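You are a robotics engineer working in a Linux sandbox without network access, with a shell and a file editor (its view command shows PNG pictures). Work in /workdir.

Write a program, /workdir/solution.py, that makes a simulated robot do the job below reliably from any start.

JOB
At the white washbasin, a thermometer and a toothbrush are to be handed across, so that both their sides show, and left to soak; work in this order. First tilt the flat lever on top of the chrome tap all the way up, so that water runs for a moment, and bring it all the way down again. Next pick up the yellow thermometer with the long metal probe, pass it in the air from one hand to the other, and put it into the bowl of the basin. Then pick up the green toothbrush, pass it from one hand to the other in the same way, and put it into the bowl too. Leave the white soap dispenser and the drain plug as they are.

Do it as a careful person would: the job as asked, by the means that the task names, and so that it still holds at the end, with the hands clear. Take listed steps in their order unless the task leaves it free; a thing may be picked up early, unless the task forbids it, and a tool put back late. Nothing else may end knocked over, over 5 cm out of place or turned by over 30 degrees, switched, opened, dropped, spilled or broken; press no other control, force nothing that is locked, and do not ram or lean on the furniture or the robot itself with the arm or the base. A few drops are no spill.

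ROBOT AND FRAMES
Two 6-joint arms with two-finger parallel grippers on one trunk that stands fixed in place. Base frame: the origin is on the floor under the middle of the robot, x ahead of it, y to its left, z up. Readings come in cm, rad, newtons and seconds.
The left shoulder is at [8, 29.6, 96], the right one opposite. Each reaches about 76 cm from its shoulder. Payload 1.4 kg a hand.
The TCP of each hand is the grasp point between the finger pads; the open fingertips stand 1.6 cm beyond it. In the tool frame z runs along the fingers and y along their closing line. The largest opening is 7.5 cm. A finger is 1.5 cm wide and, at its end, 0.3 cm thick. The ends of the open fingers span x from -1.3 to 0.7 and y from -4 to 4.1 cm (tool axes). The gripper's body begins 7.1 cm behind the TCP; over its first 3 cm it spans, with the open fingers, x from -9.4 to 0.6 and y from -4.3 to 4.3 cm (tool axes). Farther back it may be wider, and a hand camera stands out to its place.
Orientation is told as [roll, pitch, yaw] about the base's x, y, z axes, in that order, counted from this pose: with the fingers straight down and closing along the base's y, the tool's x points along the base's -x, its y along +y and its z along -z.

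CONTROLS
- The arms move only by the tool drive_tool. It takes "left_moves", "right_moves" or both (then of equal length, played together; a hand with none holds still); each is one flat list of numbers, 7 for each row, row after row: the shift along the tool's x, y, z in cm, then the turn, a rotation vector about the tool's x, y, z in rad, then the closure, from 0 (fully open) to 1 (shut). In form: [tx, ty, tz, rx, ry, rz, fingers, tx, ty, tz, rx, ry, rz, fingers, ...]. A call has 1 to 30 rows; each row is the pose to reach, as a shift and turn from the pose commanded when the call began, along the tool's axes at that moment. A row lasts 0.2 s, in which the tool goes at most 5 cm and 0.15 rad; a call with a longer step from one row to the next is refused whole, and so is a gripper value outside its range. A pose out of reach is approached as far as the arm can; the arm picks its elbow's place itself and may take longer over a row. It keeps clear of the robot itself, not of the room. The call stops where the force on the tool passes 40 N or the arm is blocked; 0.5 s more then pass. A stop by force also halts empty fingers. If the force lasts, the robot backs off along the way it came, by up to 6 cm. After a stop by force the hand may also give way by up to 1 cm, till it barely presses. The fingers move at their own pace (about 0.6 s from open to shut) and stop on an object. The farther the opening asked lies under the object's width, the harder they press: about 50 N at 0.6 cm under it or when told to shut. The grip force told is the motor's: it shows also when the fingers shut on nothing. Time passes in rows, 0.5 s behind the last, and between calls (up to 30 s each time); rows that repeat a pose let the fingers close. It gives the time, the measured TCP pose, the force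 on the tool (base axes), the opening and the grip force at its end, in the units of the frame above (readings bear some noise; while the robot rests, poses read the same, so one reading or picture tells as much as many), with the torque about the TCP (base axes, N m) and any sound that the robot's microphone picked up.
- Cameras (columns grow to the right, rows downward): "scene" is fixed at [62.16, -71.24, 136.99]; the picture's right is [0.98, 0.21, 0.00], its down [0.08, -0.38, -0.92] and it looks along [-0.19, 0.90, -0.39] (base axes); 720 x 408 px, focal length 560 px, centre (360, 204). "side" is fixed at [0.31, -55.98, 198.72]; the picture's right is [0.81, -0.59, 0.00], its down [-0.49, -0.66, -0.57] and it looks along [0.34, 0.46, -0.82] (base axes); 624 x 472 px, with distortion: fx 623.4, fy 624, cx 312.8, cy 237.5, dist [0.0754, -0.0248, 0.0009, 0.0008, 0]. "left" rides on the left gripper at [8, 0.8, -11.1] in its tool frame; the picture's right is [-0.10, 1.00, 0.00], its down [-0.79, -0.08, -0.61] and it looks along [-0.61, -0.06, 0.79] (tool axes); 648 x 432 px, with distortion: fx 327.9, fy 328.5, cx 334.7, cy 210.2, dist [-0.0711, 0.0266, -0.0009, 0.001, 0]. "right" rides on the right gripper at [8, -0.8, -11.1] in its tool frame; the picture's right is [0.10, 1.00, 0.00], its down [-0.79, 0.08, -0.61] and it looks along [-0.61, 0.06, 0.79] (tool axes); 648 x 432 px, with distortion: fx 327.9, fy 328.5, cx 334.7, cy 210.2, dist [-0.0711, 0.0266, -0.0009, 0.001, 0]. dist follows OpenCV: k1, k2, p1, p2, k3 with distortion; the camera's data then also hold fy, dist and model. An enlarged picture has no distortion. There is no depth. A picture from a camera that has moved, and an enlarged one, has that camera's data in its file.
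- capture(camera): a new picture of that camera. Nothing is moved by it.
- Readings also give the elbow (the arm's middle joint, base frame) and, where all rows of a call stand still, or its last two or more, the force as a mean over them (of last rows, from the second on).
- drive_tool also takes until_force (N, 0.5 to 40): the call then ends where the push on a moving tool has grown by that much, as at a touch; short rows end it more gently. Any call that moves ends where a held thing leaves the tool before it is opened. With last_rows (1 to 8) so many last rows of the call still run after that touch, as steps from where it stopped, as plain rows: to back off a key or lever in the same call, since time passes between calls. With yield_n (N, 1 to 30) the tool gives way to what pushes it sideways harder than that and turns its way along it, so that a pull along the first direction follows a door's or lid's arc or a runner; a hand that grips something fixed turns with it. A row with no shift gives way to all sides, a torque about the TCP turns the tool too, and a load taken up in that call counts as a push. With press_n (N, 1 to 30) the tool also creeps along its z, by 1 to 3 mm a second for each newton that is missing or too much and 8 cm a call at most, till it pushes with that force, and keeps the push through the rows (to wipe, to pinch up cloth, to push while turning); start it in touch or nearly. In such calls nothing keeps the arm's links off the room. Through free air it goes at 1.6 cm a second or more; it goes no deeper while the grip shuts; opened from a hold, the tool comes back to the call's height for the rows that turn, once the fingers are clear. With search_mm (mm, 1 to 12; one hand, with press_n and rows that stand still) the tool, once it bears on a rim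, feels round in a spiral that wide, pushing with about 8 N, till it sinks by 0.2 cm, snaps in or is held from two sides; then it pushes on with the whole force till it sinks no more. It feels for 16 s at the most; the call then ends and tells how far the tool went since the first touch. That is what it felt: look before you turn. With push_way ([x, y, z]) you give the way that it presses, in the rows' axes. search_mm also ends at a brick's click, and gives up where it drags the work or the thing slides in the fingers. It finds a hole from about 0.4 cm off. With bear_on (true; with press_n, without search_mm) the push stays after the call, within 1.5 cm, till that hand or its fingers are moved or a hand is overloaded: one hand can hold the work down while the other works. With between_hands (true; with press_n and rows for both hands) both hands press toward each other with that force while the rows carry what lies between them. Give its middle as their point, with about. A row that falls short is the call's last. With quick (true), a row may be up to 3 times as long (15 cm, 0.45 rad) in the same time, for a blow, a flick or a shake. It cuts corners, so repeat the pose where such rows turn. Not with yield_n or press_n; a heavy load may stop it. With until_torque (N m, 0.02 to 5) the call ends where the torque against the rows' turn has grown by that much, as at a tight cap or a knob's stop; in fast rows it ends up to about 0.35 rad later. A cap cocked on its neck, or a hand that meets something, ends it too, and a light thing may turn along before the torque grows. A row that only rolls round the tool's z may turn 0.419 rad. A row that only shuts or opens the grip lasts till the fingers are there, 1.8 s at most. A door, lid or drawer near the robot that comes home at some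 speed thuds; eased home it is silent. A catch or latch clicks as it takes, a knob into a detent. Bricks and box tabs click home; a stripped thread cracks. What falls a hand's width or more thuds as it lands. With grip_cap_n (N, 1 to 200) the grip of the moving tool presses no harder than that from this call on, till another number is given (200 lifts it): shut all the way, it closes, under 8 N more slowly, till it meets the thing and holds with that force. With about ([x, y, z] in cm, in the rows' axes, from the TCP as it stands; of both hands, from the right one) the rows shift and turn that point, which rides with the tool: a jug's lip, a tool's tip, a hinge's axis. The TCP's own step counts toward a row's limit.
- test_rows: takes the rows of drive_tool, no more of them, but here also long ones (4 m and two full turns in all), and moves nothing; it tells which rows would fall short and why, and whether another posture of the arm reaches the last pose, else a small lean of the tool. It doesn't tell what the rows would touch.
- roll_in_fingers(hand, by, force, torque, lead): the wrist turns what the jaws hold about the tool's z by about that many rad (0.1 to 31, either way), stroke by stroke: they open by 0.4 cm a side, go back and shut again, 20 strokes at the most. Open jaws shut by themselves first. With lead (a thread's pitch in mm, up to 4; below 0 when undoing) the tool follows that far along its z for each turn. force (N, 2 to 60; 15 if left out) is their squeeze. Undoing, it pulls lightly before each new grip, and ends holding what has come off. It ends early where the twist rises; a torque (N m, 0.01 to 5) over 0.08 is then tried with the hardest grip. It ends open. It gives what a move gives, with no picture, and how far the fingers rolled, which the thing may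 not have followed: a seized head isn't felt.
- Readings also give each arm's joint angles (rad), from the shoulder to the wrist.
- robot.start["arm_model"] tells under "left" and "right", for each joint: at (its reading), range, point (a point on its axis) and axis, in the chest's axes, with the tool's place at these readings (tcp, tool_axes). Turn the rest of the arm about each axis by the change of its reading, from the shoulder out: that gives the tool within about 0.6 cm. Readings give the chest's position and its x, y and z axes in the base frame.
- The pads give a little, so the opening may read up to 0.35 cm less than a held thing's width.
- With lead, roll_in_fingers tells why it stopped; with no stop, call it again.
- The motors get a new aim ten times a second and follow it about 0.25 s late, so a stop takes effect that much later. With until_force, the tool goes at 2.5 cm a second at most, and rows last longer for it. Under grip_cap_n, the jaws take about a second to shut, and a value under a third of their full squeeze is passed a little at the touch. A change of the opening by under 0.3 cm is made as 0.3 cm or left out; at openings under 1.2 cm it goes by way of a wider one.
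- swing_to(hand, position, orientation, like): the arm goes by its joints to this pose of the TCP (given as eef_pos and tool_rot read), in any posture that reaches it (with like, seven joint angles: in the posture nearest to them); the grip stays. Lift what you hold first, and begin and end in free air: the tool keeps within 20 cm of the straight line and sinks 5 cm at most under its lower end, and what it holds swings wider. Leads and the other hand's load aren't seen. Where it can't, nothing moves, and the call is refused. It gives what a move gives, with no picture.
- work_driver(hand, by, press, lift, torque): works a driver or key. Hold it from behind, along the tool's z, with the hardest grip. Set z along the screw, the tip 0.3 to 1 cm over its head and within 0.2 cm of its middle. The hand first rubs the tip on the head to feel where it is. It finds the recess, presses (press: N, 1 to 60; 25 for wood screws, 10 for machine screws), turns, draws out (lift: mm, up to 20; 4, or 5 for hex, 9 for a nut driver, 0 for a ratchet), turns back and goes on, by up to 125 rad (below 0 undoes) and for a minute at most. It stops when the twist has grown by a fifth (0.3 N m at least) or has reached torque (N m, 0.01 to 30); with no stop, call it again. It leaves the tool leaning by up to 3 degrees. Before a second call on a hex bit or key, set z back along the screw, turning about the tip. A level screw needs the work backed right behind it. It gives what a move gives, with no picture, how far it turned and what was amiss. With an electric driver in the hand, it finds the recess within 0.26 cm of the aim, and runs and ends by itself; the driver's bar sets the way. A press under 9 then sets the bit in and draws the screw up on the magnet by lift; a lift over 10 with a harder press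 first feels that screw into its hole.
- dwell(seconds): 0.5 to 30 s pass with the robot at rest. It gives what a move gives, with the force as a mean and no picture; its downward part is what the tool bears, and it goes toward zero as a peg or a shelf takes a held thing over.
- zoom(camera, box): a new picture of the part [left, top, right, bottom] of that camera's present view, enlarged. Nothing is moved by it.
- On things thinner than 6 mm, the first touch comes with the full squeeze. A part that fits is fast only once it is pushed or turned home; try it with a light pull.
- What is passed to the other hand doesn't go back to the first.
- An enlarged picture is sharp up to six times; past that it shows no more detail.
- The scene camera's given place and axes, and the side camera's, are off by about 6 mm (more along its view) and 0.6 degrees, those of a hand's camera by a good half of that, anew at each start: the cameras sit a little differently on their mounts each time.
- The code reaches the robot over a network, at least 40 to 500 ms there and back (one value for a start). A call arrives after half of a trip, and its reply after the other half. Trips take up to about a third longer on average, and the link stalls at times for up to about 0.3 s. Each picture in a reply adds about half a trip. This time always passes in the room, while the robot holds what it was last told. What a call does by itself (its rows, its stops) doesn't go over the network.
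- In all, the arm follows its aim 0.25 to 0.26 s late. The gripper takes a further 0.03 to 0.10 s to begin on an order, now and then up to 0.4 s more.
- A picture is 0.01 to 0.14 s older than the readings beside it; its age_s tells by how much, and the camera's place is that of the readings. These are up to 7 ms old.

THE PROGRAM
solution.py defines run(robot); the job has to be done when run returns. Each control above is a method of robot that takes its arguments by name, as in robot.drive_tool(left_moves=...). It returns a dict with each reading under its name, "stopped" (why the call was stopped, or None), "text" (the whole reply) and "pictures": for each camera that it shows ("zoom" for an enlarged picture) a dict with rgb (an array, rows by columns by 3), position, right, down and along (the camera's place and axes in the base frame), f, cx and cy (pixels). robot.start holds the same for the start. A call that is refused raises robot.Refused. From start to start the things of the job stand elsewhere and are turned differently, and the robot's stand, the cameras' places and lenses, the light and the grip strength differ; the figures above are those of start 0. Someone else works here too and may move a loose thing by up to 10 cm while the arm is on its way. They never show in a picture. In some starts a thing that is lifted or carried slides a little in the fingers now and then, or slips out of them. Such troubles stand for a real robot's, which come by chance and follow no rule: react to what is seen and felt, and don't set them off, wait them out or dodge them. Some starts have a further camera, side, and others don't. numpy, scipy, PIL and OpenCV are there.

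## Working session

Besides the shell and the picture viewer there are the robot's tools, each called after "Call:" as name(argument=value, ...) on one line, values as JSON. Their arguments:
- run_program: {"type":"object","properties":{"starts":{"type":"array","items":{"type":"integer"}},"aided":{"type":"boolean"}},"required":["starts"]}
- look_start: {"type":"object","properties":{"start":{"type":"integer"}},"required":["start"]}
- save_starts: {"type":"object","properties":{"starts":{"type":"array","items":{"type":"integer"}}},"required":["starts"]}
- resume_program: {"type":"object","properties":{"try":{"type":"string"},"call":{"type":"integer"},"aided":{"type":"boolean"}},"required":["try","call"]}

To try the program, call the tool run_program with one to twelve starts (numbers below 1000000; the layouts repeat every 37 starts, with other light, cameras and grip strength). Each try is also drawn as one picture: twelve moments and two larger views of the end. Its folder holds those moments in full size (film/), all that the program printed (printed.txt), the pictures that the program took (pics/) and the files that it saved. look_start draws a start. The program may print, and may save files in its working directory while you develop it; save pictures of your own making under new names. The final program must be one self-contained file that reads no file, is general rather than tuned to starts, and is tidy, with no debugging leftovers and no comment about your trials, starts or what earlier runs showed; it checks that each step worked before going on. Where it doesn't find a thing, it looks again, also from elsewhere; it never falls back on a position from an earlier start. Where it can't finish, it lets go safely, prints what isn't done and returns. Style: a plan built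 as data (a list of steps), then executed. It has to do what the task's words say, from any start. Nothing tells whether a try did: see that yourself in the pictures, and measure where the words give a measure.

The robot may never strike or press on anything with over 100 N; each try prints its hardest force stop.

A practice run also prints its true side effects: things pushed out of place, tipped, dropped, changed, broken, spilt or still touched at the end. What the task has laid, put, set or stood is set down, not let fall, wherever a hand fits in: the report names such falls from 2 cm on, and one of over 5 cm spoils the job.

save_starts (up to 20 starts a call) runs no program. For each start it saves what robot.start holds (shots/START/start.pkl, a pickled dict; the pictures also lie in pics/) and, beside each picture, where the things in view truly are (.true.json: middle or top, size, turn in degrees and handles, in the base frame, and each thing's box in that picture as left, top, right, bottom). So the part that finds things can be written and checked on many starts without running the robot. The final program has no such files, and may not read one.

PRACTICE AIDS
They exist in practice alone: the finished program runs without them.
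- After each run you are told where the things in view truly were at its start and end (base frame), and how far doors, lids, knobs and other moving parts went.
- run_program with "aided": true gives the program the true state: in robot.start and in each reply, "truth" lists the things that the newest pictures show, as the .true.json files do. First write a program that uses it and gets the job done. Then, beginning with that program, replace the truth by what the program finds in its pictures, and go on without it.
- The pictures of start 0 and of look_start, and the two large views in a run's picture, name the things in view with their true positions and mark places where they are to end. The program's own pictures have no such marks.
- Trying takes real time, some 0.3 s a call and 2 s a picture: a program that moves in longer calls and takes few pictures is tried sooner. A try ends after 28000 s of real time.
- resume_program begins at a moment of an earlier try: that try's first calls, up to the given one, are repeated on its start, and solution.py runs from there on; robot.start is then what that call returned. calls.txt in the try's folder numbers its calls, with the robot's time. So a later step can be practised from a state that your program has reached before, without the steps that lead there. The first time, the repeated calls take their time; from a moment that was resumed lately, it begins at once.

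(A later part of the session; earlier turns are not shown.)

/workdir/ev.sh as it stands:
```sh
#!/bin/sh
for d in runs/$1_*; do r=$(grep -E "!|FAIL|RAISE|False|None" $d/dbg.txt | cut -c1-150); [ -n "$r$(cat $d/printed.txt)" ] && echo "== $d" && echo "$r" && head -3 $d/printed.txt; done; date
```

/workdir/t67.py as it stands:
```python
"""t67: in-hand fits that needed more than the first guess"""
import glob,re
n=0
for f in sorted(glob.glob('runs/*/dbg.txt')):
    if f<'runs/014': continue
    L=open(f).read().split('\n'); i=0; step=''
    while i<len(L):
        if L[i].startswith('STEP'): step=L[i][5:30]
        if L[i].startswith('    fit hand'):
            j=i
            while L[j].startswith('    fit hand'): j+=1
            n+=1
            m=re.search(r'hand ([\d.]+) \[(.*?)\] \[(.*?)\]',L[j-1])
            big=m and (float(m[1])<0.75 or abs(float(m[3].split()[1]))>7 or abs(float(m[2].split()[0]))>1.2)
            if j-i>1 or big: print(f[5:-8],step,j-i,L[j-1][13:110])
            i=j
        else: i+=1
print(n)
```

Call:
run_program(starts=[312,313,314,315,316,317,318,319,320,321,322,323])

```text
start 312: the program ran to its end; ended at 261 s after 95 calls; force stops 0; side effects: none; picture: runs/036_start312/film.png
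truly, at the start (base frame, cm): basin tap lever middle [68.9, -1.8, 100.6], turned to -0.0 degrees (shut 0.0, open 28.0); bath thermometer middle [63.3, 10.4, 86.3], turned 124.0 degrees; washbasin middle [58.8, -12.4, 79.8], turned 45.0 degrees; toothbrush middle [55.7, 10.8, 86.6], turned 135.0 degrees; toilet roll middle [42.4, 24.7, 67.7], turned 45.0 degrees; washstand upper drawer middle [50.3, -20.8, 67.9], slid to 0.0 (shut 0.0, open 26.0); pop-up plug middle [59.0, -14.5, 77.7], slid to 0.0 (shut 0.0, open 1.4); flush plate large button middle [28.5, 47.0, 103.8], slid to -0.0 (shut 0.0, open 0.3); basin tap collar middle [70.1, -0.6, 98.9], turned to -0.0 degrees (shut -45.0, open 45.0)
truly, at the end (base frame, cm): basin tap lever middle [69.0, -1.8, 100.6], turned to 0.0 degrees (shut 0.0, open 28.0); bath thermometer middle [51.7, -18.5, 76.8], turned 135.0 degrees; washbasin middle [58.8, -12.4, 79.8], turned 45.0 degrees; toothbrush middle [49.6, -7.8, 77.4], turned -151.0 degrees; flush plate small button middle [35.3, 40.1, 103.8], slid to -0.0 (shut 0.0, open 0.3); toilet roll middle [42.4, 24.7, 67.7], turned 45.0 degrees; flush plate large button middle [28.5, 47.0, 103.8], slid to -0.0 (shut 0.0, open 0.3); pop-up plug middle [59.0, -14.5, 77.6], slid to 0.01 (shut 0.0, open 1.4); basin tap collar middle [70.1, -0.6, 98.9], turned to 2.3 degrees (shut -45.0, open 45.0); washstand upper drawer middle [50.3, -20.8, 67.9], slid to 0.0 (shut 0.0, open 26.0); white hand soap dispenser pump middle [89.9, -17.3, 102.7], slid to -0.0 (shut 0.0, open 1.4)
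truly, parts that move: basin tap lever turns from 0 (shut) to 28 (open) degrees: -0 at the start, -0 to 28 on the way, 0 at the end; washstand upper drawer slides from 0 (shut) to 260 (open) mm: 0 at the start, 0 to 0 on the way, 0 at the end; pop-up plug slides from 0 (shut) to 14 (open) mm: 0 at the start, 0 to 0.1 on the way, 0.1 at the end; flush plate large button slides from 0 (shut) to 3 (open) mm: -0 at the start, -0 to -0 on the way, -0 at the end; basin tap collar turns from -45 (shut) to 45 (open) degrees: -0 at the start, -0 to 2.6 on the way, 2.3 at the end; flush plate small button slides from 0 (shut) to 3 (open) mm: -0 at the start, -0 to -0 on the way, -0 at the end; bath thermometer button slides from 0 (shut) to 3 (open) mm: -0 at the start, -0 to -0 on the way, -0 at the end; white hand soap dispenser pump slides from 0 (shut) to 14 (open) mm: -0 at the start, -0 to -0 on the way, -0 at the end

start 313: the program ran to its end; ended at 240 s after 88 calls; force stops 0; side effects: none; picture: runs/036_start313/film.png
truly, at the start (base frame, cm): basin tap lever middle [65.4, 1.8, 100.6], turned to -0.0 degrees (shut 0.0, open 28.0); bath thermometer middle [56.9, 14.5, 86.3], turned -61.0 degrees; washbasin middle [55.2, -8.9, 79.8], turned 45.0 degrees; toothbrush middle [51.5, 11.4, 86.6], turned 135.0 degrees; bath thermometer button middle [53.1, 21.6, 87.2], slid to -0.0 (shut 0.0, open 0.3); toilet roll middle [38.9, 28.3, 67.7], turned 45.0 degrees; washstand upper drawer middle [46.8, -17.2, 67.9], slid to 0.0 (shut 0.0, open 26.0); pop-up plug middle [55.5, -11.0, 77.7], slid to 0.0 (shut 0.0, open 1.4); flush plate large button middle [24.9, 50.5, 103.8], slid to -0.0 (shut 0.0, open 0.3); basin tap collar middle [66.6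, 3.0, 98.9], turned to -0.0 degrees (shut -45.0, open 45.0)
truly, at the end (base frame, cm): basin tap lever middle [65.4, 1.8, 100.6], turned to 0.0 degrees (shut 0.0, open 28.0); bath thermometer middle [50.4, -16.0, 76.8], turned -45.0 degrees; washbasin middle [55.2, -8.9, 79.8], turned 45.0 degrees; toothbrush middle [47.2, -15.9, 76.9], turned 134.0 degrees; flush plate small button middle [31.8, 43.7, 103.8], slid to -0.0 (shut 0.0, open 0.3); toilet roll middle [38.9, 28.3, 67.7], turned 45.0 degrees; bath thermometer button middle [44.7, -10.4, 76.2], slid to -0.0 (shut 0.0, open 0.3); flush plate large button middle [24.9, 50.5, 103.8], slid to -0.0 (shut 0.0, open 0.3); pop-up plug middle [55.5, -11.0, 77.6], slid to 0.0 (shut 0.0, open 1.4); basin tap collar middle [66.6, 3.0, 98.9], turned to 0.2 degrees (shut -45.0, open 45.0); washstand upper drawer middle [46.8, -17.2, 67.9], slid to 0.0 (shut 0.0, open 26.0); white hand soap dispenser pump middle [84.6, -11.8, 102.7], slid to -0.0 (shut 0.0, open 1.4); hand soap dispenser middle [83.8, -11.4, 92.9], turned 45.0 degrees
truly, parts that move: basin tap lever turns from 0 (shut) to 28 (open) degrees: -0 at the start, -0 to 28 on the way, 0 at the end; bath thermometer button slides from 0 (shut) to 3 (open) mm: -0 at the start, -0 to -0 on the way, -0 at the end; washstand upper drawer slides from 0 (shut) to 260 (open) mm: 0 at the start, 0 to 0 on the way, 0 at the end; pop-up plug slides from 0 (shut) to 14 (open) mm: 0 at the start, 0 to 0 on the way, 0 at the end; flush plate large button slides from 0 (shut) to 3 (open) mm: -0 at the start, -0 to -0 on the way, -0 at the end; basin tap collar turns from -45 (shut) to 45 (open) degrees: -0 at the start, -0 to 0.2 on the way, 0.2 at the end; white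 hand soap dispenser pump slides from 0 (shut) to 14 (open) mm: -0 at the start, -0 to -0 on the way, -0 at the end; flush plate small button slides from 0 (shut) to 3 (open) mm: -0 at the start, -0 to -0 on the way, -0 at the end

start 314: the program ran to its end; ended at 229 s after 88 calls; force stops 0; side effects: none; picture: runs/036_start314/film.png
truly, at the start (base frame, cm): basin tap lever middle [65.4, 1.8, 100.6], turned to -0.0 degrees (shut 0.0, open 28.0); bath thermometer middle [57.7, 13.0, 86.3], turned 135.0 degrees; washbasin middle [55.2, -8.9, 79.8], turned 45.0 degrees; toothbrush middle [59.0, 6.5, 86.6], turned -48.0 degrees; toilet roll middle [38.9, 28.3, 67.7], turned 45.0 degrees; washstand upper drawer middle [46.8, -17.2, 67.9], slid to 0.0 (shut 0.0, open 26.0); pop-up plug middle [55.5, -11.0, 77.7], slid to 0.0 (shut 0.0, open 1.4); flush plate small button middle [31.8, 43.7, 103.8], slid to -0.0 (shut 0.0, open 0.3); bath thermometer button middle [63.4, 7.4, 87.3], slid to -0.0 (shut 0.0, open 0.3); flush plate large button middle [24.9, 50.5, 103.8], slid to -0.0 (shut 0.0, open 0.3); basin tap collar middle [66.6, 3.0, 98.9], turned to -0.0 degrees (shut -45.0, open 45.0)
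truly, at the end (base frame, cm): basin tap lever middle [65.4, 1.8, 100.6], turned to 0.0 degrees (shut 0.0, open 28.0); bath thermometer middle [48.8, -15.2, 76.8], turned 134.0 degrees; washbasin middle [55.2, -8.9, 79.8], turned 45.0 degrees; toothbrush middle [49.7, -4.4, 76.9], turned -3.0 degrees; flush plate small button middle [31.8, 43.7, 103.8], slid to -0.0 (shut 0.0, open 0.3); toilet roll middle [38.9, 28.3, 67.7], turned 45.0 degrees; flush plate large button middle [24.9, 50.5, 103.8], slid to -0.0 (shut 0.0, open 0.3); bath thermometer button middle [54.4, -21.0, 76.3], slid to -0.0 (shut 0.0, open 0.3); pop-up plug middle [55.5, -11.0, 77.6], slid to 0.0 (shut 0.0, open 1.4); basin tap collar middle [66.6, 3.0, 98.9], turned to 0.2 degrees (shut -45.0, open 45.0); washstand upper drawer middle [46.8, -17.2, 67.9], slid to 0.0 (shut 0.0, open 26.0); white hand soap dispenser pump middle [87.3, -15.0, 102.7], slid to -0.0 (shut 0.0, open 1.4)
truly, parts that move: basin tap lever turns from 0 (shut) to 28 (open) degrees: -0 at the start, -0 to 28 on the way, 0 at the end; washstand upper drawer slides from 0 (shut) to 260 (open) mm: 0 at the start, 0 to 0 on the way, 0 at the end; pop-up plug slides from 0 (shut) to 14 (open) mm: 0 at the start, 0 to 0 on the way, 0 at the end; flush plate small button slides from 0 (shut) to 3 (open) mm: -0 at the start, -0 to -0 on the way, -0 at the end; bath thermometer button slides from 0 (shut) to 3 (open) mm: -0 at the start, -0 to -0 on the way, -0 at the end; flush plate large button slides from 0 (shut) to 3 (open) mm: -0 at the start, -0 to -0 on the way, -0 at the end; basin tap collar turns from -45 (shut) to 45 (open) degrees: -0 at the start, -0 to 0.2 on the way, 0.2 at the end; white hand soap dispenser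 pump slides from 0 (shut) to 14 (open) mm: -0 at the start, -0 to -0 on the way, -0 at the end

start 315: the program ran to its end; ended at 261 s after 91 calls; force stops 0; side effects: none; picture: runs/036_start315/film.png
truly, at the start (base frame, cm): basin tap lever middle [68.9, -1.8, 100.6], turned to -0.0 degrees (shut 0.0, open 28.0); bath thermometer middle [63.9, 9.7, 86.3], turned -46.0 degrees; washbasin middle [58.8, -12.4, 79.8], turned 45.0 degrees; toothbrush middle [58.6, 7.2, 86.6], turned 136.0 degrees; bath thermometer button middle [58.3, 15.4, 87.2], slid to -0.0 (shut 0.0, open 0.3); toilet roll middle [42.4, 24.7, 67.7], turned 45.0 degrees; flush plate small button middle [35.3, 40.1, 103.8], slid to -0.0 (shut 0.0, open 0.3); washstand upper drawer middle [50.3, -20.8, 67.9], slid to 0.0 (shut 0.0, open 26.0); pop-up plug middle [59.0, -14.5, 77.7], slid to 0.0 (shut 0.0, open 1.4); flush plate large button middle [28.5, 47.0, 103.8], slid to -0.0 (shut 0.0, open 0.3); basin tap collar middle [70.1, -0.6, 98.9], turned to -0.0 degrees (shut -45.0, open 45.0)
truly, at the end (base frame, cm): basin tap lever middle [68.9, -1.8, 100.6], turned to 0.0 degrees (shut 0.0, open 28.0); bath thermometer middle [52.5, -16.0, 76.7], turned -44.0 degrees; washbasin middle [58.8, -12.4, 79.8], turned 45.0 degrees; toothbrush middle [52.7, -18.8, 76.8], turned 137.0 degrees; flush plate small button middle [35.3, 40.1, 103.8], slid to -0.0 (shut 0.0, open 0.3); toilet roll middle [42.4, 24.7, 67.7], turned 45.0 degrees; flush plate large button middle [28.5, 47.0, 103.8], slid to -0.0 (shut 0.0, open 0.3); pop-up plug middle [59.0, -14.5, 77.6], slid to 0.01 (shut 0.0, open 1.4); bath thermometer button middle [46.6, -10.4, 76.3], slid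 to -0.0 (shut 0.0, open 0.3); basin tap collar middle [70.1, -0.6, 98.9], turned to 0.3 degrees (shut -45.0, open 45.0); washstand upper drawer middle [50.3, -20.8, 67.9], slid to 0.0 (shut 0.0, open 26.0); white hand soap dispenser pump middle [88.1, -15.3, 102.7], slid to -0.0 (shut 0.0, open 1.4); hand soap dispenser middle [87.3, -14.9, 92.9], turned 45.0 degrees
truly, parts that move: basin tap lever turns from 0 (shut) to 28 (open) degrees: -0 at the start, -0 to 28 on the way, 0 at the end; bath thermometer button slides from 0 (shut) to 3 (open) mm: -0 at the start, -0 to -0 on the way, -0 at the end; flush plate small button slides from 0 (shut) to 3 (open) mm: -0 at the start, -0 to -0 on the way, -0 at the end; washstand upper drawer slides from 0 (shut) to 260 (open) mm: 0 at the start, 0 to 0 on the way, 0 at the end; pop-up plug slides from 0 (shut) to 14 (open) mm: 0 at the start, 0 to 0.1 on the way, 0.1 at the end; flush plate large button slides from 0 (shut) to 3 (open) mm: -0 at the start, -0 to -0 on the way, -0 at the end; basin tap collar turns from -45 (shut) to 45 (open) degrees: -0 at the start, -0 to 0.3 on the way, 0.3 at the end; white hand soap dispenser pump slides from 0 (shut) to 14 (open) mm: -0 at the start, -0 to -0 on the way, -0 at the end

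start 316: the program ran to its end; ended at 262 s after 93 calls; force stops 0; side effects: none; picture: runs/036_start316/film.png
truly, at the start (base frame, cm): basin tap lever middle [65.4, 1.8, 100.6], turned to -0.0 degrees (shut 0.0, open 28.0); bath thermometer middle [55.6, 17.1, 86.3], turned -36.0 degrees; washbasin middle [55.2, -8.9, 79.8], turned 45.0 degrees; toothbrush middle [48.3, 14.7, 86.6], turned 135.0 degrees; bath thermometer button middle [49.1, 21.8, 87.3], slid to -0.0 (shut 0.0, open 0.3); toilet roll middle [38.9, 28.3, 67.7], turned 45.0 degrees; washstand upper drawer middle [46.8, -17.2, 67.9], slid to 0.0 (shut 0.0, open 26.0); flush plate small button middle [31.8, 43.7, 103.8], slid to -0.0 (shut 0.0, open 0.3); pop-up plug middle [55.5, -11.0, 77.7], slid to 0.0 (shut 0.0, open 1.4); flush plate large button middle [24.9, 50.5, 103.8], slid to -0.0 (shut 0.0, open 0.3); basin tap collar middle [66.6, 3.0, 98.9], turned to -0.0 degrees (shut -45.0, open 45.0)
truly, at the end (base frame, cm): basin tap lever middle [65.4, 1.8, 100.6], turned to -0.0 degrees (shut 0.0, open 28.0); bath thermometer middle [47.6, -14.5, 76.8], turned -46.0 degrees; washbasin middle [55.2, -8.9, 79.8], turned 45.0 degrees; toothbrush middle [49.0, -4.6, 76.8], turned 178.0 degrees; flush plate small button middle [31.8, 43.7, 103.8], slid to -0.0 (shut 0.0, open 0.3); toilet roll middle [38.9, 28.3, 67.7], turned 45.0 degrees; flush plate large button middle [24.9, 50.5, 103.8], slid to -0.0 (shut 0.0, open 0.3); bath thermometer button middle [41.9, -8.8, 76.4], slid to -0.0 (shut 0.0, open 0.3); pop-up plug middle [55.5, -11.0, 77.6], slid to 0.01 (shut 0.0, open 1.4); basin tap collar middle [66.6, 3.0, 98.9], turned to 0.2 degrees (shut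 -45.0, open 45.0); washstand upper drawer middle [46.8, -17.2, 67.9], slid to 0.0 (shut 0.0, open 26.0); white hand soap dispenser pump middle [81.4, -8.6, 102.7], slid to -0.0 (shut 0.0, open 1.4); hand soap dispenser middle [80.5, -8.1, 92.9], turned 45.0 degrees
truly, parts that move: basin tap lever turns from 0 (shut) to 28 (open) degrees: -0 at the start, -0 to 28 on the way, -0 at the end; bath thermometer button slides from 0 (shut) to 3 (open) mm: -0 at the start, -0 to 0.4 on the way, -0 at the end; washstand upper drawer slides from 0 (shut) to 260 (open) mm: 0 at the start, 0 to 0 on the way, 0 at the end; flush plate small button slides from 0 (shut) to 3 (open) mm: -0 at the start, -0 to -0 on the way, -0 at the end; pop-up plug slides from 0 (shut) to 14 (open) mm: 0 at the start, 0 to 0.1 on the way, 0.1 at the end; flush plate large button slides from 0 (shut) to 3 (open) mm: -0 at the start, -0 to -0 on the way, -0 at the end; basin tap collar turns from -45 (shut) to 45 (open) degrees: -0 at the start, -0 to 0.2 on the way, 0.2 at the end; white hand soap dispenser pump slides from 0 (shut) to 14 (open) mm: -0 at the start, -0 to -0 on the way, -0 at the end

start 317: the program ran to its end; ended at 243 s after 96 calls; force stops 0; side effects: none; picture: runs/036_start317/film.png
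truly, at the start (base frame, cm): basin tap lever middle [68.9, -1.8, 100.6], turned to -0.0 degrees (shut 0.0, open 28.0); bath thermometer middle [60.9, 9.8, 86.3], turned 135.0 degrees; washbasin middle [58.8, -12.4, 79.8], turned 45.0 degrees; toothbrush middle [57.5, 5.4, 86.6], turned 135.0 degrees; toilet roll middle [42.4, 24.7, 67.7], turned 45.0 degrees; flush plate small button middle [35.3, 40.1, 103.8], slid to -0.0 (shut 0.0, open 0.3); washstand upper drawer middle [50.3, -20.8, 67.9], slid to 0.0 (shut 0.0, open 26.0); pop-up plug middle [59.0, -14.5, 77.7], slid to 0.0 (shut 0.0, open 1.4); flush plate large button middle [28.5, 47.0, 103.8], slid to -0.0 (shut 0.0, open 0.3); bath thermometer button middle [66.6, 4.1, 87.3], slid to -0.0 (shut 0.0, open 0.3); basin tap collar middle [70.1, -0.6, 98.9], turned to -0.0 degrees (shut -45.0, open 45.0)
truly, at the end (base frame, cm): basin tap lever middle [68.9, -1.8, 100.6], turned to -0.0 degrees (shut 0.0, open 28.0); bath thermometer middle [52.1, -18.6, 76.8], turned 136.0 degrees; washbasin middle [58.8, -12.4, 79.8], turned 45.0 degrees; toothbrush middle [50.9, -6.4, 77.4], turned -167.0 degrees; flush plate small button middle [35.3, 40.1, 103.8], slid to -0.0 (shut 0.0, open 0.3); toilet roll middle [42.4, 24.7, 67.7], turned 45.0 degrees; flush plate large button middle [28.5, 47.0, 103.8], slid to -0.0 (shut 0.0, open 0.3); pop-up plug middle [59.0, -14.5, 77.6], slid to 0.0 (shut 0.0, open 1.4); basin tap collar middle [70.1, -0.6, 98.9], turned to 0.3 degrees (shut -45.0, open 45.0); washstand upper drawer middle [50.3, -20.8, 67.9], slid to 0.0 (shut 0.0, open 26.0); white hand soap dispenser pump middle [90.7, -18.4, 102.7], slid to -0.0 (shut 0.0, open 1.4)
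truly, parts that move: basin tap lever turns from 0 (shut) to 28 (open) degrees: -0 at the start, -0 to 28 on the way, -0 at the end; flush plate small button slides from 0 (shut) to 3 (open) mm: -0 at the start, -0 to -0 on the way, -0 at the end; washstand upper drawer slides from 0 (shut) to 260 (open) mm: 0 at the start, 0 to 0 on the way, 0 at the end; pop-up plug slides from 0 (shut) to 14 (open) mm: 0 at the start, 0 to 0 on the way, 0 at the end; flush plate large button slides from 0 (shut) to 3 (open) mm: -0 at the start, -0 to -0 on the way, -0 at the end; bath thermometer button slides from 0 (shut) to 3 (open) mm: -0 at the start, -0 to 0.4 on the way, -0 at the end; basin tap collar turns from -45 (shut) to 45 (open) degrees: -0 at the start, -0 to 0.3 on the way, 0.3 at the end; white hand soap dispenser pump slides from 0 (shut) to 14 (open) mm: -0 at the start, -0 to -0 on the way, -0 at the end

start 318: the program ran to its end; ended at 272 s after 105 calls; force stops 0; side effects: none; picture: runs/036_start318/film.png
truly, at the start (base frame, cm): basin tap lever middle [68.9, -1.8, 100.6], turned to -0.0 degrees (shut 0.0, open 28.0); bath thermometer middle [60.1, 12.0, 86.3], turned -36.0 degrees; washbasin middle [58.8, -12.4, 79.8], turned 45.0 degrees; toothbrush middle [53.1, 11.0, 86.6], turned -44.0 degrees; bath thermometer button middle [53.6, 16.7, 87.3], slid to -0.0 (shut 0.0, open 0.3); toilet roll middle [42.4, 24.7, 67.7], turned 45.0 degrees; flush plate small button middle [35.3, 40.1, 103.8], slid to -0.0 (shut 0.0, open 0.3); washstand upper drawer middle [50.3, -20.8, 67.9], slid to 0.0 (shut 0.0, open 26.0); pop-up plug middle [59.0, -14.5, 77.7], slid to 0.0 (shut 0.0, open 1.4); flush plate large button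 middle [28.5, 47.0, 103.8], slid to -0.0 (shut 0.0, open 0.3); basin tap collar middle [70.1, -0.6, 98.9], turned to -0.0 degrees (shut -45.0, open 45.0)
truly, at the end (base frame, cm): basin tap lever middle [68.9, -1.8, 100.6], turned to 0.0 degrees (shut 0.0, open 28.0); bath thermometer middle [52.4, -15.3, 76.8], turned 106.0 degrees; washbasin middle [58.8, -12.4, 79.8], turned 45.0 degrees; toothbrush middle [57.8, -8.1, 76.6], turned -36.0 degrees; flush plate small button middle [35.3, 40.1, 103.8], slid to -0.0 (shut 0.0, open 0.3); toilet roll middle [42.4, 24.7, 67.7], turned 45.0 degrees; bath thermometer button middle [54.5, -23.1, 76.3], slid to -0.0 (shut 0.0, open 0.3); flush plate large button middle [28.5, 47.0, 103.8], slid to -0.0 (shut 0.0, open 0.3); pop-up plug middle [59.0, -14.5, 77.6], slid to 0.0 (shut 0.0, open 1.4); basin tap collar middle [70.1, -0.6, 98.9], turned to 0.1 degrees (shut -45.0, open 45.0); washstand upper drawer middle [50.3, -20.8, 67.9], slid to 0.0 (shut 0.0, open 26.0); white hand soap dispenser pump middle [88.8, -16.1, 102.7], slid to -0.0 (shut 0.0, open 1.4); hand soap dispenser middle [88.0, -15.6, 92.9], turned 45.0 degrees
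truly, parts that move: basin tap lever turns from 0 (shut) to 28 (open) degrees: -0 at the start, -0 to 28 on the way, 0 at the end; bath thermometer button slides from 0 (shut) to 3 (open) mm: -0 at the start, -0 to -0 on the way, -0 at the end; flush plate small button slides from 0 (shut) to 3 (open) mm: -0 at the start, -0 to -0 on the way, -0 at the end; washstand upper drawer slides from 0 (shut) to 260 (open) mm: 0 at the start, 0 to 0 on the way, 0 at the end; pop-up plug slides from 0 (shut) to 14 (open) mm: 0 at the start, 0 to 0 on the way, 0 at the end; flush plate large button slides from 0 (shut) to 3 (open) mm: -0 at the start, -0 to -0 on the way, -0 at the end; basin tap collar turns from -45 (shut) to 45 (open) degrees: -0 at the start, -0 to 0.1 on the way, 0.1 at the end; white hand soap dispenser pump slides from 0 (shut) to 14 (open) mm: -0 at the start, -0 to -0 on the way, -0 at the end

start 319: the program ran to its end; ended at 265 s after 98 calls; force stops 0; side effects: none; picture: runs/036_start319/film.png
truly, at the start (base frame, cm): basin tap lever middle [65.4, 1.8, 100.6], turned to -0.0 degrees (shut 0.0, open 28.0); bath thermometer middle [56.0, 12.0, 86.4], turned -48.0 degrees; washbasin middle [55.2, -8.9, 79.8], turned 45.0 degrees; toothbrush middle [42.2, 16.1, 86.5], turned 50.0 degrees; bath thermometer button middle [50.7, 18.0, 87.3], slid to -0.0 (shut 0.0, open 0.3); toilet roll middle [38.9, 28.3, 67.7], turned 45.0 degrees; washstand upper drawer middle [46.8, -17.2, 67.9], slid to 0.0 (shut 0.0, open 26.0); flush plate small button middle [31.8, 43.7, 103.8], slid to -0.0 (shut 0.0, open 0.3); pop-up plug middle [55.5, -11.0, 77.7], slid to 0.0 (shut 0.0, open 1.4); flush plate large button middle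 [24.9, 50.5, 103.8], slid to -0.0 (shut 0.0, open 0.3); basin tap collar middle [66.6, 3.0, 98.9], turned to -0.0 degrees (shut -45.0, open 45.0)
truly, at the end (base frame, cm): basin tap lever middle [65.4, 1.7, 100.6], turned to 0.0 degrees (shut 0.0, open 28.0); bath thermometer middle [48.4, -12.6, 76.7], turned -45.0 degrees; washbasin middle [55.2, -8.9, 79.8], turned 45.0 degrees; toothbrush middle [48.8, -15.5, 76.9], turned -42.0 degrees; flush plate small button middle [31.8, 43.7, 103.8], slid to -0.0 (shut 0.0, open 0.3); toilet roll middle [38.9, 28.3, 67.7], turned 45.0 degrees; flush plate large button middle [24.9, 50.5, 103.8], slid to -0.0 (shut 0.0, open 0.3); pop-up plug middle [55.5, -11.0, 77.6], slid to 0.01 (shut 0.0, open 1.4); bath thermometer button middle [42.7, -7.0, 76.3], slid to -0.0 (shut 0.0, open 0.3); basin tap collar middle [66.6, 3.0, 98.9], turned to 0.3 degrees (shut -45.0, open 45.0); washstand upper drawer middle [46.8, -17.2, 67.9], slid to 0.0 (shut 0.0, open 26.0); white hand soap dispenser pump middle [80.9, -8.1, 102.7], slid to -0.0 (shut 0.0, open 1.4); hand soap dispenser middle [80.1, -7.7, 92.9], turned 45.0 degrees
truly, parts that move: basin tap lever turns from 0 (shut) to 28 (open) degrees: -0 at the start, -0 to 28 on the way, 0 at the end; bath thermometer button slides from 0 (shut) to 3 (open) mm: -0 at the start, -0 to 1.1 on the way, -0 at the end; washstand upper drawer slides from 0 (shut) to 260 (open) mm: 0 at the start, 0 to 0 on the way, 0 at the end; flush plate small button slides from 0 (shut) to 3 (open) mm: -0 at the start, -0 to -0 on the way, -0 at the end; pop-up plug slides from 0 (shut) to 14 (open) mm: 0 at the start, 0 to 0.1 on the way, 0.1 at the end; flush plate large button slides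 from 0 (shut) to 3 (open) mm: -0 at the start, -0 to -0 on the way, -0 at the end; basin tap collar turns from -45 (shut) to 45 (open) degrees: -0 at the start, -0 to 0.3 on the way, 0.3 at the end; white hand soap dispenser pump slides from 0 (shut) to 14 (open) mm: -0 at the start, -0 to -0 on the way, -0 at the end

start 320: the program ran to its end; ended at 242 s after 90 calls; force stops 0; side effects: none; picture: runs/036_start320/film.png
truly, at the start (base frame, cm): basin tap lever middle [65.4, 1.8, 100.6], turned to -0.0 degrees (shut 0.0, open 28.0); bath thermometer middle [54.7, 17.4, 86.3], turned 152.0 degrees; washbasin middle [55.2, -8.9, 79.8], turned 45.0 degrees; toothbrush middle [51.2, 11.7, 86.6], turned 135.0 degrees; toilet roll middle [38.9, 28.3, 67.7], turned 45.0 degrees; bath thermometer button middle [61.8, 13.6, 87.2], slid to -0.0 (shut 0.0, open 0.3); washstand upper drawer middle [46.8, -17.2, 67.9], slid to 0.0 (shut 0.0, open 26.0); pop-up plug middle [55.5, -11.0, 77.7], slid to 0.0 (shut 0.0, open 1.4); flush plate small button middle [31.8, 43.7, 103.8], slid to -0.0 (shut 0.0, open 0.3); flush plate large button middle [24.9, 50.5, 103.8], slid to -0.0 (shut 0.0, open 0.3); basin tap collar middle [66.6, 3.0, 98.9], turned to -0.0 degrees (shut -45.0, open 45.0)
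truly, at the end (base frame, cm): basin tap lever middle [65.4, 1.8, 100.6], turned to 0.0 degrees (shut 0.0, open 28.0); bath thermometer middle [48.9, -14.5, 76.8], turned 135.0 degrees; washbasin middle [55.2, -8.9, 79.8], turned 45.0 degrees; toothbrush middle [46.3, -3.6, 77.3], turned -166.0 degrees; flush plate small button middle [31.8, 43.7, 103.8], slid to -0.0 (shut 0.0, open 0.3); toilet roll middle [38.9, 28.3, 67.7], turned 45.0 degrees; bath thermometer button middle [54.5, -20.2, 76.2], slid to -0.0 (shut 0.0, open 0.3); flush plate large button middle [24.9, 50.5, 103.8], slid to -0.0 (shut 0.0, open 0.3); pop-up plug middle [55.5, -11.0, 77.6], slid to 0.0 (shut 0.0, open 1.4); basin tap collar middle [66.6, 3.0, 98.9], turned to -0.1 degrees (shut -45.0, open 45.0); washstand upper drawer middle [46.8, -17.2, 67.9], slid to 0.0 (shut 0.0, open 26.0); white hand soap dispenser pump middle [84.3, -11.6, 102.7], slid to -0.0 (shut 0.0, open 1.4); hand soap dispenser middle [83.5, -11.1, 92.9], turned 45.0 degrees
truly, parts that move: basin tap lever turns from 0 (shut) to 28 (open) degrees: -0 at the start, -0 to 28 on the way, 0 at the end; bath thermometer button slides from 0 (shut) to 3 (open) mm: -0 at the start, -0 to -0 on the way, -0 at the end; washstand upper drawer slides from 0 (shut) to 260 (open) mm: 0 at the start, 0 to 0 on the way, 0 at the end; pop-up plug slides from 0 (shut) to 14 (open) mm: 0 at the start, 0 to 0 on the way, 0 at the end; flush plate small button slides from 0 (shut) to 3 (open) mm: -0 at the start, -0 to -0 on the way, -0 at the end; flush plate large button slides from 0 (shut) to 3 (open) mm: -0 at the start, -0 to -0 on the way, -0 at the end; basin tap collar turns from -45 (shut) to 45 (open) degrees: -0 at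 the start, -0.1 to 0.3 on the way, -0.1 at the end; white hand soap dispenser pump slides from 0 (shut) to 14 (open) mm: -0 at the start, -0 to -0 on the way, -0 at the end

start 321: the program ran to its end; ended at 271 s after 90 calls; force stops 0; side effects: none; picture: runs/036_start321/film.png
truly, at the start (base frame, cm): basin tap lever middle [68.9, -1.8, 100.6], turned to -0.0 degrees (shut 0.0, open 28.0); bath thermometer middle [60.3, 9.3, 86.4], turned -36.0 degrees; washbasin middle [58.8, -12.4, 79.8], turned 45.0 degrees; toothbrush middle [56.3, 6.7, 86.6], turned 135.0 degrees; bath thermometer button middle [53.8, 14.1, 87.3], slid to -0.0 (shut 0.0, open 0.3); toilet roll middle [42.4, 24.7, 67.7], turned 45.0 degrees; flush plate small button middle [35.3, 40.1, 103.8], slid to -0.0 (shut 0.0, open 0.3); washstand upper drawer middle [50.3, -20.8, 67.9], slid to 0.0 (shut 0.0, open 26.0); pop-up plug middle [59.0, -14.5, 77.7], slid to 0.0 (shut 0.0, open 1.4); flush plate large button middle [28.5, 47.0, 103.8], slid to -0.0 (shut 0.0, open 0.3); basin tap collar middle [70.1, -0.6, 98.9], turned to -0.0 degrees (shut -45.0, open 45.0)
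truly, at the end (base frame, cm): basin tap lever middle [68.9, -1.8, 100.6], turned to -0.0 degrees (shut 0.0, open 28.0); bath thermometer middle [53.9, -19.0, 76.8], turned -44.0 degrees; washbasin middle [58.8, -12.4, 79.8], turned 45.0 degrees; toothbrush middle [51.4, -19.5, 76.7], turned 136.0 degrees; flush plate small button middle [35.3, 40.1, 103.8], slid to -0.0 (shut 0.0, open 0.3); toilet roll middle [42.4, 24.7, 67.7], turned 45.0 degrees; bath thermometer button middle [48.1, -13.4, 76.2], slid to -0.0 (shut 0.0, open 0.3); flush plate large button middle [28.5, 47.0, 103.8], slid to -0.0 (shut 0.0, open 0.3); pop-up plug middle [59.0, -14.5, 77.6], slid to 0.01 (shut 0.0, open 1.4); basin tap collar middle [70.1, -0.6, 98.9], turned to -0.0 degrees (shut -45.0, open 45.0); washstand upper drawer middle [50.3, -20.8, 67.9], slid to 0.0 (shut 0.0, open 26.0); white hand soap dispenser pump middle [89.3, -16.7, 102.7], slid to -0.0 (shut 0.0, open 1.4); hand soap dispenser middle [88.5, -16.2, 92.9], turned 45.0 degrees
truly, parts that move: basin tap lever turns from 0 (shut) to 28 (open) degrees: -0 at the start, -0 to 28 on the way, -0 at the end; bath thermometer button slides from 0 (shut) to 3 (open) mm: -0 at the start, -0 to -0 on the way, -0 at the end; flush plate small button slides from 0 (shut) to 3 (open) mm: -0 at the start, -0 to -0 on the way, -0 at the end; washstand upper drawer slides from 0 (shut) to 260 (open) mm: 0 at the start, 0 to 0 on the way, 0 at the end; pop-up plug slides from 0 (shut) to 14 (open) mm: 0 at the start, 0 to 0.1 on the way, 0.1 at the end; flush plate large button slides from 0 (shut) to 3 (open) mm: -0 at the start, -0 to -0 on the way, -0 at the end; basin tap collar turns from -45 (shut) to 45 (open) degrees: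 -0 at the start, -0 to -0 on the way, -0 at the end; white hand soap dispenser pump slides from 0 (shut) to 14 (open) mm: -0 at the start, -0 to -0 on the way, -0 at the end

start 322: the program ran to its end; ended at 264 s after 90 calls; force stops 0; side effects: none; picture: runs/036_start322/film.png
truly, at the start (base frame, cm): basin tap lever middle [65.4, 1.8, 100.6], turned to -0.0 degrees (shut 0.0, open 28.0); bath thermometer middle [56.9, 11.9, 86.4], turned -42.0 degrees; washbasin middle [55.2, -8.9, 79.8], turned 45.0 degrees; toothbrush middle [47.8, 15.2, 86.6], turned 135.0 degrees; bath thermometer button middle [50.9, 17.2, 87.3], slid to -0.0 (shut 0.0, open 0.3); toilet roll middle [38.9, 28.3, 67.7], turned 45.0 degrees; washstand upper drawer middle [46.8, -17.2, 67.9], slid to 0.0 (shut 0.0, open 26.0); flush plate small button middle [31.8, 43.7, 103.8], slid to -0.0 (shut 0.0, open 0.3); pop-up plug middle [55.5, -11.0, 77.7], slid to 0.0 (shut 0.0, open 1.4); flush plate large button middle [24.9, 50.5, 103.8], slid to -0.0 (shut 0.0, open 0.3); basin tap collar middle [66.6, 3.0, 98.9], turned to -0.0 degrees (shut -45.0, open 45.0)
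truly, at the end (base frame, cm): basin tap lever middle [65.4, 1.8, 100.6], turned to 0.0 degrees (shut 0.0, open 28.0); bath thermometer middle [52.3, -17.4, 76.8], turned -43.0 degrees; washbasin middle [55.2, -8.9, 79.8], turned 45.0 degrees; toothbrush middle [44.8, -4.8, 77.5], turned -120.0 degrees; flush plate small button middle [31.8, 43.7, 103.8], slid to -0.0 (shut 0.0, open 0.3); flush plate large button middle [24.9, 50.5, 103.8], slid to -0.0 (shut 0.0, open 0.3); pop-up plug middle [55.5, -11.0, 77.6], slid to 0.0 (shut 0.0, open 1.4); basin tap collar middle [66.6, 3.0, 98.9], turned to 0.2 degrees (shut -45.0, open 45.0); washstand upper drawer middle [46.8, -17.2, 67.9], slid to 0.0 (shut 0.0, open 26.0); white hand soap dispenser pump middle [80.9, -8.1, 102.7], slid to -0.0 (shut 0.0, open 1.4); hand soap dispenser middle [80.1, -7.6, 92.9], turned 45.0 degrees
truly, parts that move: basin tap lever turns from 0 (shut) to 28 (open) degrees: -0 at the start, -0 to 28 on the way, 0 at the end; bath thermometer button slides from 0 (shut) to 3 (open) mm: -0 at the start, -0 to -0 on the way, -0 at the end; washstand upper drawer slides from 0 (shut) to 260 (open) mm: 0 at the start, 0 to 0 on the way, 0 at the end; flush plate small button slides from 0 (shut) to 3 (open) mm: -0 at the start, -0 to -0 on the way, -0 at the end; pop-up plug slides from 0 (shut) to 14 (open) mm: 0 at the start, 0 to 0 on the way, 0 at the end; flush plate large button slides from 0 (shut) to 3 (open) mm: -0 at the start, -0 to -0 on the way, -0 at the end; basin tap collar turns from -45 (shut) to 45 (open) degrees: -0 at the start, -0 to 0.2 on the way, 0.2 at the end; white hand soap dispenser pump slides from 0 (shut) to 14 (open) mm: -0 at the start, -0 to -0 on the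 way, -0 at the end

start 323: the program ran to its end; ended at 264 s after 99 calls; force stops 0; side effects: none; picture: runs/036_start323/film.png
truly, at the start (base frame, cm): basin tap lever middle [68.9, -1.8, 100.6], turned to -0.0 degrees (shut 0.0, open 28.0); bath thermometer middle [59.6, 13.7, 86.3], turned -49.0 degrees; washbasin middle [58.8, -12.4, 79.8], turned 45.0 degrees; toothbrush middle [58.7, 5.3, 86.6], turned 143.0 degrees; bath thermometer button middle [54.4, 19.8, 87.2], slid to -0.0 (shut 0.0, open 0.3); toilet roll middle [42.4, 24.7, 67.7], turned 45.0 degrees; flush plate small button middle [35.3, 40.1, 103.8], slid to -0.0 (shut 0.0, open 0.3); washstand upper drawer middle [50.3, -20.8, 67.9], slid to 0.0 (shut 0.0, open 26.0); pop-up plug middle [59.0, -14.5, 77.7], slid to 0.0 (shut 0.0, open 1.4); flush plate large button middle [28.5, 47.0, 103.8], slid to -0.0 (shut 0.0, open 0.3); basin tap collar middle [70.1, -0.6, 98.9], turned to -0.0 degrees (shut -45.0, open 45.0)
truly, at the end (base frame, cm): basin tap lever middle [69.0, -1.8, 100.6], turned to -0.0 degrees (shut 0.0, open 28.0); bath thermometer middle [55.1, -20.6, 76.8], turned -42.0 degrees; washbasin middle [58.8, -12.4, 79.8], turned 45.0 degrees; toothbrush middle [51.2, -20.3, 77.0], turned 135.0 degrees; flush plate small button middle [35.3, 40.1, 103.8], slid to -0.0 (shut 0.0, open 0.3); toilet roll middle [42.4, 24.7, 67.7], turned 45.0 degrees; bath thermometer button middle [49.0, -15.3, 76.2], slid to -0.0 (shut 0.0, open 0.3); flush plate large button middle [28.5, 47.0, 103.8], slid to -0.0 (shut 0.0, open 0.3); pop-up plug middle [59.0, -14.5, 77.6], slid to 0.0 (shut 0.0, open 1.4); basin tap collar middle [70.1, -0.6, 98.9],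 turned to 1.2 degrees (shut -45.0, open 45.0); washstand upper drawer middle [50.3, -20.8, 67.9], slid to 0.0 (shut 0.0, open 26.0); white hand soap dispenser pump middle [90.7, -18.3, 102.7], slid to -0.0 (shut 0.0, open 1.4)
truly, parts that move: basin tap lever turns from 0 (shut) to 28 (open) degrees: -0 at the start, -0 to 28 on the way, -0 at the end; bath thermometer button slides from 0 (shut) to 3 (open) mm: -0 at the start, -0 to -0 on the way, -0 at the end; flush plate small button slides from 0 (shut) to 3 (open) mm: -0 at the start, -0 to -0 on the way, -0 at the end; washstand upper drawer slides from 0 (shut) to 260 (open) mm: 0 at the start, 0 to 0 on the way, 0 at the end; pop-up plug slides from 0 (shut) to 14 (open) mm: 0 at the start, 0 to 0 on the way, 0 at the end; flush plate large button slides from 0 (shut) to 3 (open) mm: -0 at the start, -0 to -0 on the way, -0 at the end; basin tap collar turns from -45 (shut) to 45 (open) degrees: -0 at the start, -0 to 1.2 on the way, 1.2 at the end; white hand soap dispenser pump slides from 0 (shut) to 14 (open) mm: -0 at the start, -0 to -0 on the way, -0 at the end
```

```bash
cd /workdir; ./ev.sh 036; md5sum solution.py final_v1.py final_v2.py; python3 t67.py | grep ^036; for s in 312 313 314 315 316 317 318 319 320 321 322 323; do echo $s $(grep -c "take_up .* True" runs/036_start$s/dbg.txt) picks $(grep -cE "grip [0-9]+ (left|right) 0 -> " runs/036_start$s/dbg.txt) shuts $(grep -c make_safe runs/036_start$s/dbg.txt) safe; done
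```

```text
== runs/036_start316
  close_in left False
== runs/036_start318
   ! 30 stopped in row 7 (left hand): the held thing left the tool; the commanded pose is now the measured one ['stopped in row 7 (left hand): the hel
  RAISED Setback('the thermometer slipped out of the fingers') 
== runs/036_start321
    fit hand None
    fit hand None
    fit hand None
    fit hand None
    fit hand None
    fit hand None
    fit hand None
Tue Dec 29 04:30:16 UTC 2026
7aea80143e812e5acd86809b937f7ac9  solution.py
d9f39b9e6e92fefe2b9d70cd14e001e6  final_v1.py
6b71103be94d0f37559b1458e7f00f9e  final_v2.py
036_start317 lay_in_bowl thermometer c 1 0.67 [-0.27  0.09  0.03] [ 1. -4. -1.] 
036_start318 lay_in_bowl thermometer c 1 0.63 [ 0.38 -0.11 -0.04] [1. 7. 0.] 
036_start318 lay_in_bowl thermometer c 1 1.00 [-0.04  0.03  0.4 ] [-1. -8. -0.] 
036_start318 lay_in_bowl toothbrush ca 1 0.70 [ 0.15  0.02 -0.  ] [ 9. -3. -0.] 
036_start321 lay_in_bowl thermometer c 7 None
036_start321 lay_in_bowl toothbrush ca 1 0.72 [-0.16 -0.04  0.07] [-0.  1.  0.] 
036_start322 lay_in_bowl toothbrush ca 1 0.63 [ 0.02  0.05 -0.01] [-1.  1. -0.] 
312 2 picks 4 shuts 0 safe
313 2 picks 4 shuts 0 safe
314 2 picks 4 shuts 0 safe
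315 2 picks 4 shuts 0 safe
316 2 picks 4 shuts 0 safe
317 2 picks 4 shuts 0 safe
318 2 picks 4 shuts 1 safe
319 2 picks 4 shuts 0 safe
320 2 picks 4 shuts 0 safe
321 2 picks 4 shuts 0 safe
322 2 picks 4 shuts 0 safe
323 2 picks 4 shuts 0 safe
```

```bash
cd /workdir; cp final_v2.py solution.py; for s in 319 316 317 313; do echo == $s; sed -n '/STEP lay_in_bowl thermo/,/STEP pick_up tooth/p' runs/036_start$s/dbg.txt | cut -c1-150 | tail -9; done; echo == 318; sed -n '/STEP pick_up thermo/,/STEP pass_across thermo/p' runs/036_start318/dbg.txt | cut -c1-130 | grep -v "look\|settle"; grep -l -i "click" runs/*/dbg.txt | tr '\n' ' '
```

```text
== 319
    fit hand 1.00 [ 0.08 -0.02  0.34] [ 0. -2. -0.] 
  plan_lay 5.7s [-23.5   7.1  76.5] x[-0.   -1.   -0.04] z[-0.   -0.04  1.  ]
  look 52 right 0 6 at [-23.6    5.4   82.28] step [0. 0. 0.] [0. 0. 0.]
    fit hand 1.00 [ 0.06  0.01 -0.01] [-0.  0. -0.] 
    settle right [0.22] True
  grip 55 right 4.0 -> 4.0 0.1 at [-23.59   5.36  78.28] moved [-0.03 -0.08  0.  ] F [-0.8  0.1  1. ]
  look 57 right 012 16 at [-24.37   7.62  84.52] step [-0.06 -0.58  0.04] [ 0.   0.5 -0. ]
    spot thermometer [-24.1   6.7  77.3] -90 v6.8  
STEP pick_up toothbrush call 57 t 154.8
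== 316
    fit hand 1.00 [-0.3  -0.04 -0.13] [-1. -2.  0.] 
  plan_lay 5.9s [-25.    7.1  76.7] x[-0.   -1.   -0.04] z[-0.   -0.04  1.  ]
  look 49 right 0 8 at [-25.11   5.26  82.38] step [0. 0. 0.] [0. 0. 0.]
    fit hand 1.00 [-0.01  0.02 -0.11] [-0.  1. -0.] 
    settle right [0.15] True
  grip 52 right 4.0 -> 4.03 0.1 at [-24.48   5.38  78.69] moved [ 0.56 -0.03  0.05] F [-2.   0.   2.8]
  look 54 right 012 15 at [-25.81   6.91  84.7 ] step [-0.51 -1.11  0.58] [-0.2  0.3  0.6]
    spot thermometer [-26.1   6.2  77.4] -91 v0.4  
STEP pick_up toothbrush call 54 t 152.5
== 317
    fit hand 0.67 [-0.27  0.09  0.03] [ 1. -4. -1.] 
  plan_lay 4.5s [-25.   -5.1  76.6] x[ 0.    1.   -0.02] z[0.   0.02 1.  ]
  look 51 right 0 2 at [-25.44  -6.14  81.49] step [0. 0. 0.] [0. 0. 0.]
    fit hand 1.00 [-0.04 -0.06  0.37] [-0. -1.  1.] 
    settle right [0.59, 0.41, 0.44] True
  grip 56 right 4.0 -> 4.01 0.0 at [-25.18  -6.32  78.47] moved [-0.07  0.04 -0.11] F [-2.3  2.4  1.1]
  look 58 right 0 6 at [-25.2   -3.77  84.49] step [-0.    0.01  0.01] [ 0. -0. -0.]
    spot thermometer [-24.9  -5.2  77.3] 90 v6.2  
STEP pick_up toothbrush call 58 t 144.8
== 313
    fit hand 1.00 [-0.16 -0.01 -0.05] [-8. -1.  0.] 
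  plan_lay 4.1s [-25.    3.1  76.5] x[-0. -1.  0.] z[0. 0. 1.]
  look 48 right 02 14 at [-25.72   5.76  82.03] step [-0.39 -0.52  0.23] [0.2 0.3 0. ]
    fit hand 1.00 [0.05 0.   0.01] [-1. -0. -0.] 
    settle right [0.12] True
  grip 51 right 4.2 -> 4.16 0.0 at [-25.01   6.17  78.16] moved [-0.08  0.01 -0.14] F [-3.7  0.7  0.3]
  look 53 right 12 17 at [-25.23   8.86  84.42] step [ 0.05  0.01 -0.2 ] [ 0.1  0.2 -0.3]
    spot thermometer [-25.    2.6  77. ] -89 v7.0  
STEP pick_up toothbrush call 53 t 144.7
== 318
STEP pick_up thermometer call 21 t 59.2
  plan_pick 1.2s ('[-2.5 -0.1  1.3] x[-0.84  0.06 -0.54] z[ 0.54  0.09 -0.83]', np.float64(4.2))
    spot thermometer [ 1.1 20.8 86.4] -82 v4.1  
    spot toothbrush [-3.8 23.1 86.3] -90 v4.9  
    spot thermometer [ 1.  20.7 86.4] -82 v5.7  
    spot toothbrush [-4.  23.1 86.3] -90 v4.9  
  close_in left True
  grip 29 left 1.9 -> 2.55 58.2 at [ 0.35 23.06 87.27] moved [-0.11 -0.03 -0.  ] F [-1.8  4.7  1.6]
   ! 30 stopped in row 7 (left hand): the held thing left the tool; the commanded pose is now the measured one ['stopped in row 7 
  RAISED Setback('the thermometer slipped out of the fingers') 
STEP make_safe call 30 t 77.7
  grip 32 left 7.5 -> 7.48 0.0 at [-9.06 35.16 95.96] moved [0.03 0.18 0.01] F [ 2.  -3.6  1.9]
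STEP pick_up thermometer call 32 t 81.8
    spot thermometer [ 1.  24.  86.3] -83 v0.9  
    spot toothbrush [-3.4 23.6 86.2] -90 v6.3  
  plan_pick 1.2s ('[-2.5 -0.2  1.4] x[-0.84  0.1  -0.53] z[ 0.54  0.16 -0.82]', np.float64(4.2))
    spot thermometer [ 0.5 23.5 86.4] -82 v2.7  
    spot toothbrush [-4.  22.9 86.3] -89 v6.5  
    spot thermometer [ 0.5 23.6 86.3] -82 v4.3  
    spot toothbrush [-4.  23.1 86.3] -89 v6.7  
  close_in left True
  grip 41 left 1.9 -> 2.55 57.5 at [-0.29 25.86 87.36] moved [-0.05  0.07 -0.13] F [-1.9  3.9  4.3]
  take_up left True
    fit hand 1.00 [-0.06 -0.01 -0.03] [-5. -1. -1.] 
STEP pass_across thermometer call 43 t 100.2
runs/009_start4/dbg.txt runs/012_start52/dbg.txt runs/019_start214/dbg.txt runs/020_start233/dbg.txt runs/021_start245/dbg.txt runs/023_start255/dbg.txt runs/023_start258/dbg.txt runs/027_start230/dbg.txt runs/029_start281/dbg.txt runs/030_start280/dbg.txt 
```

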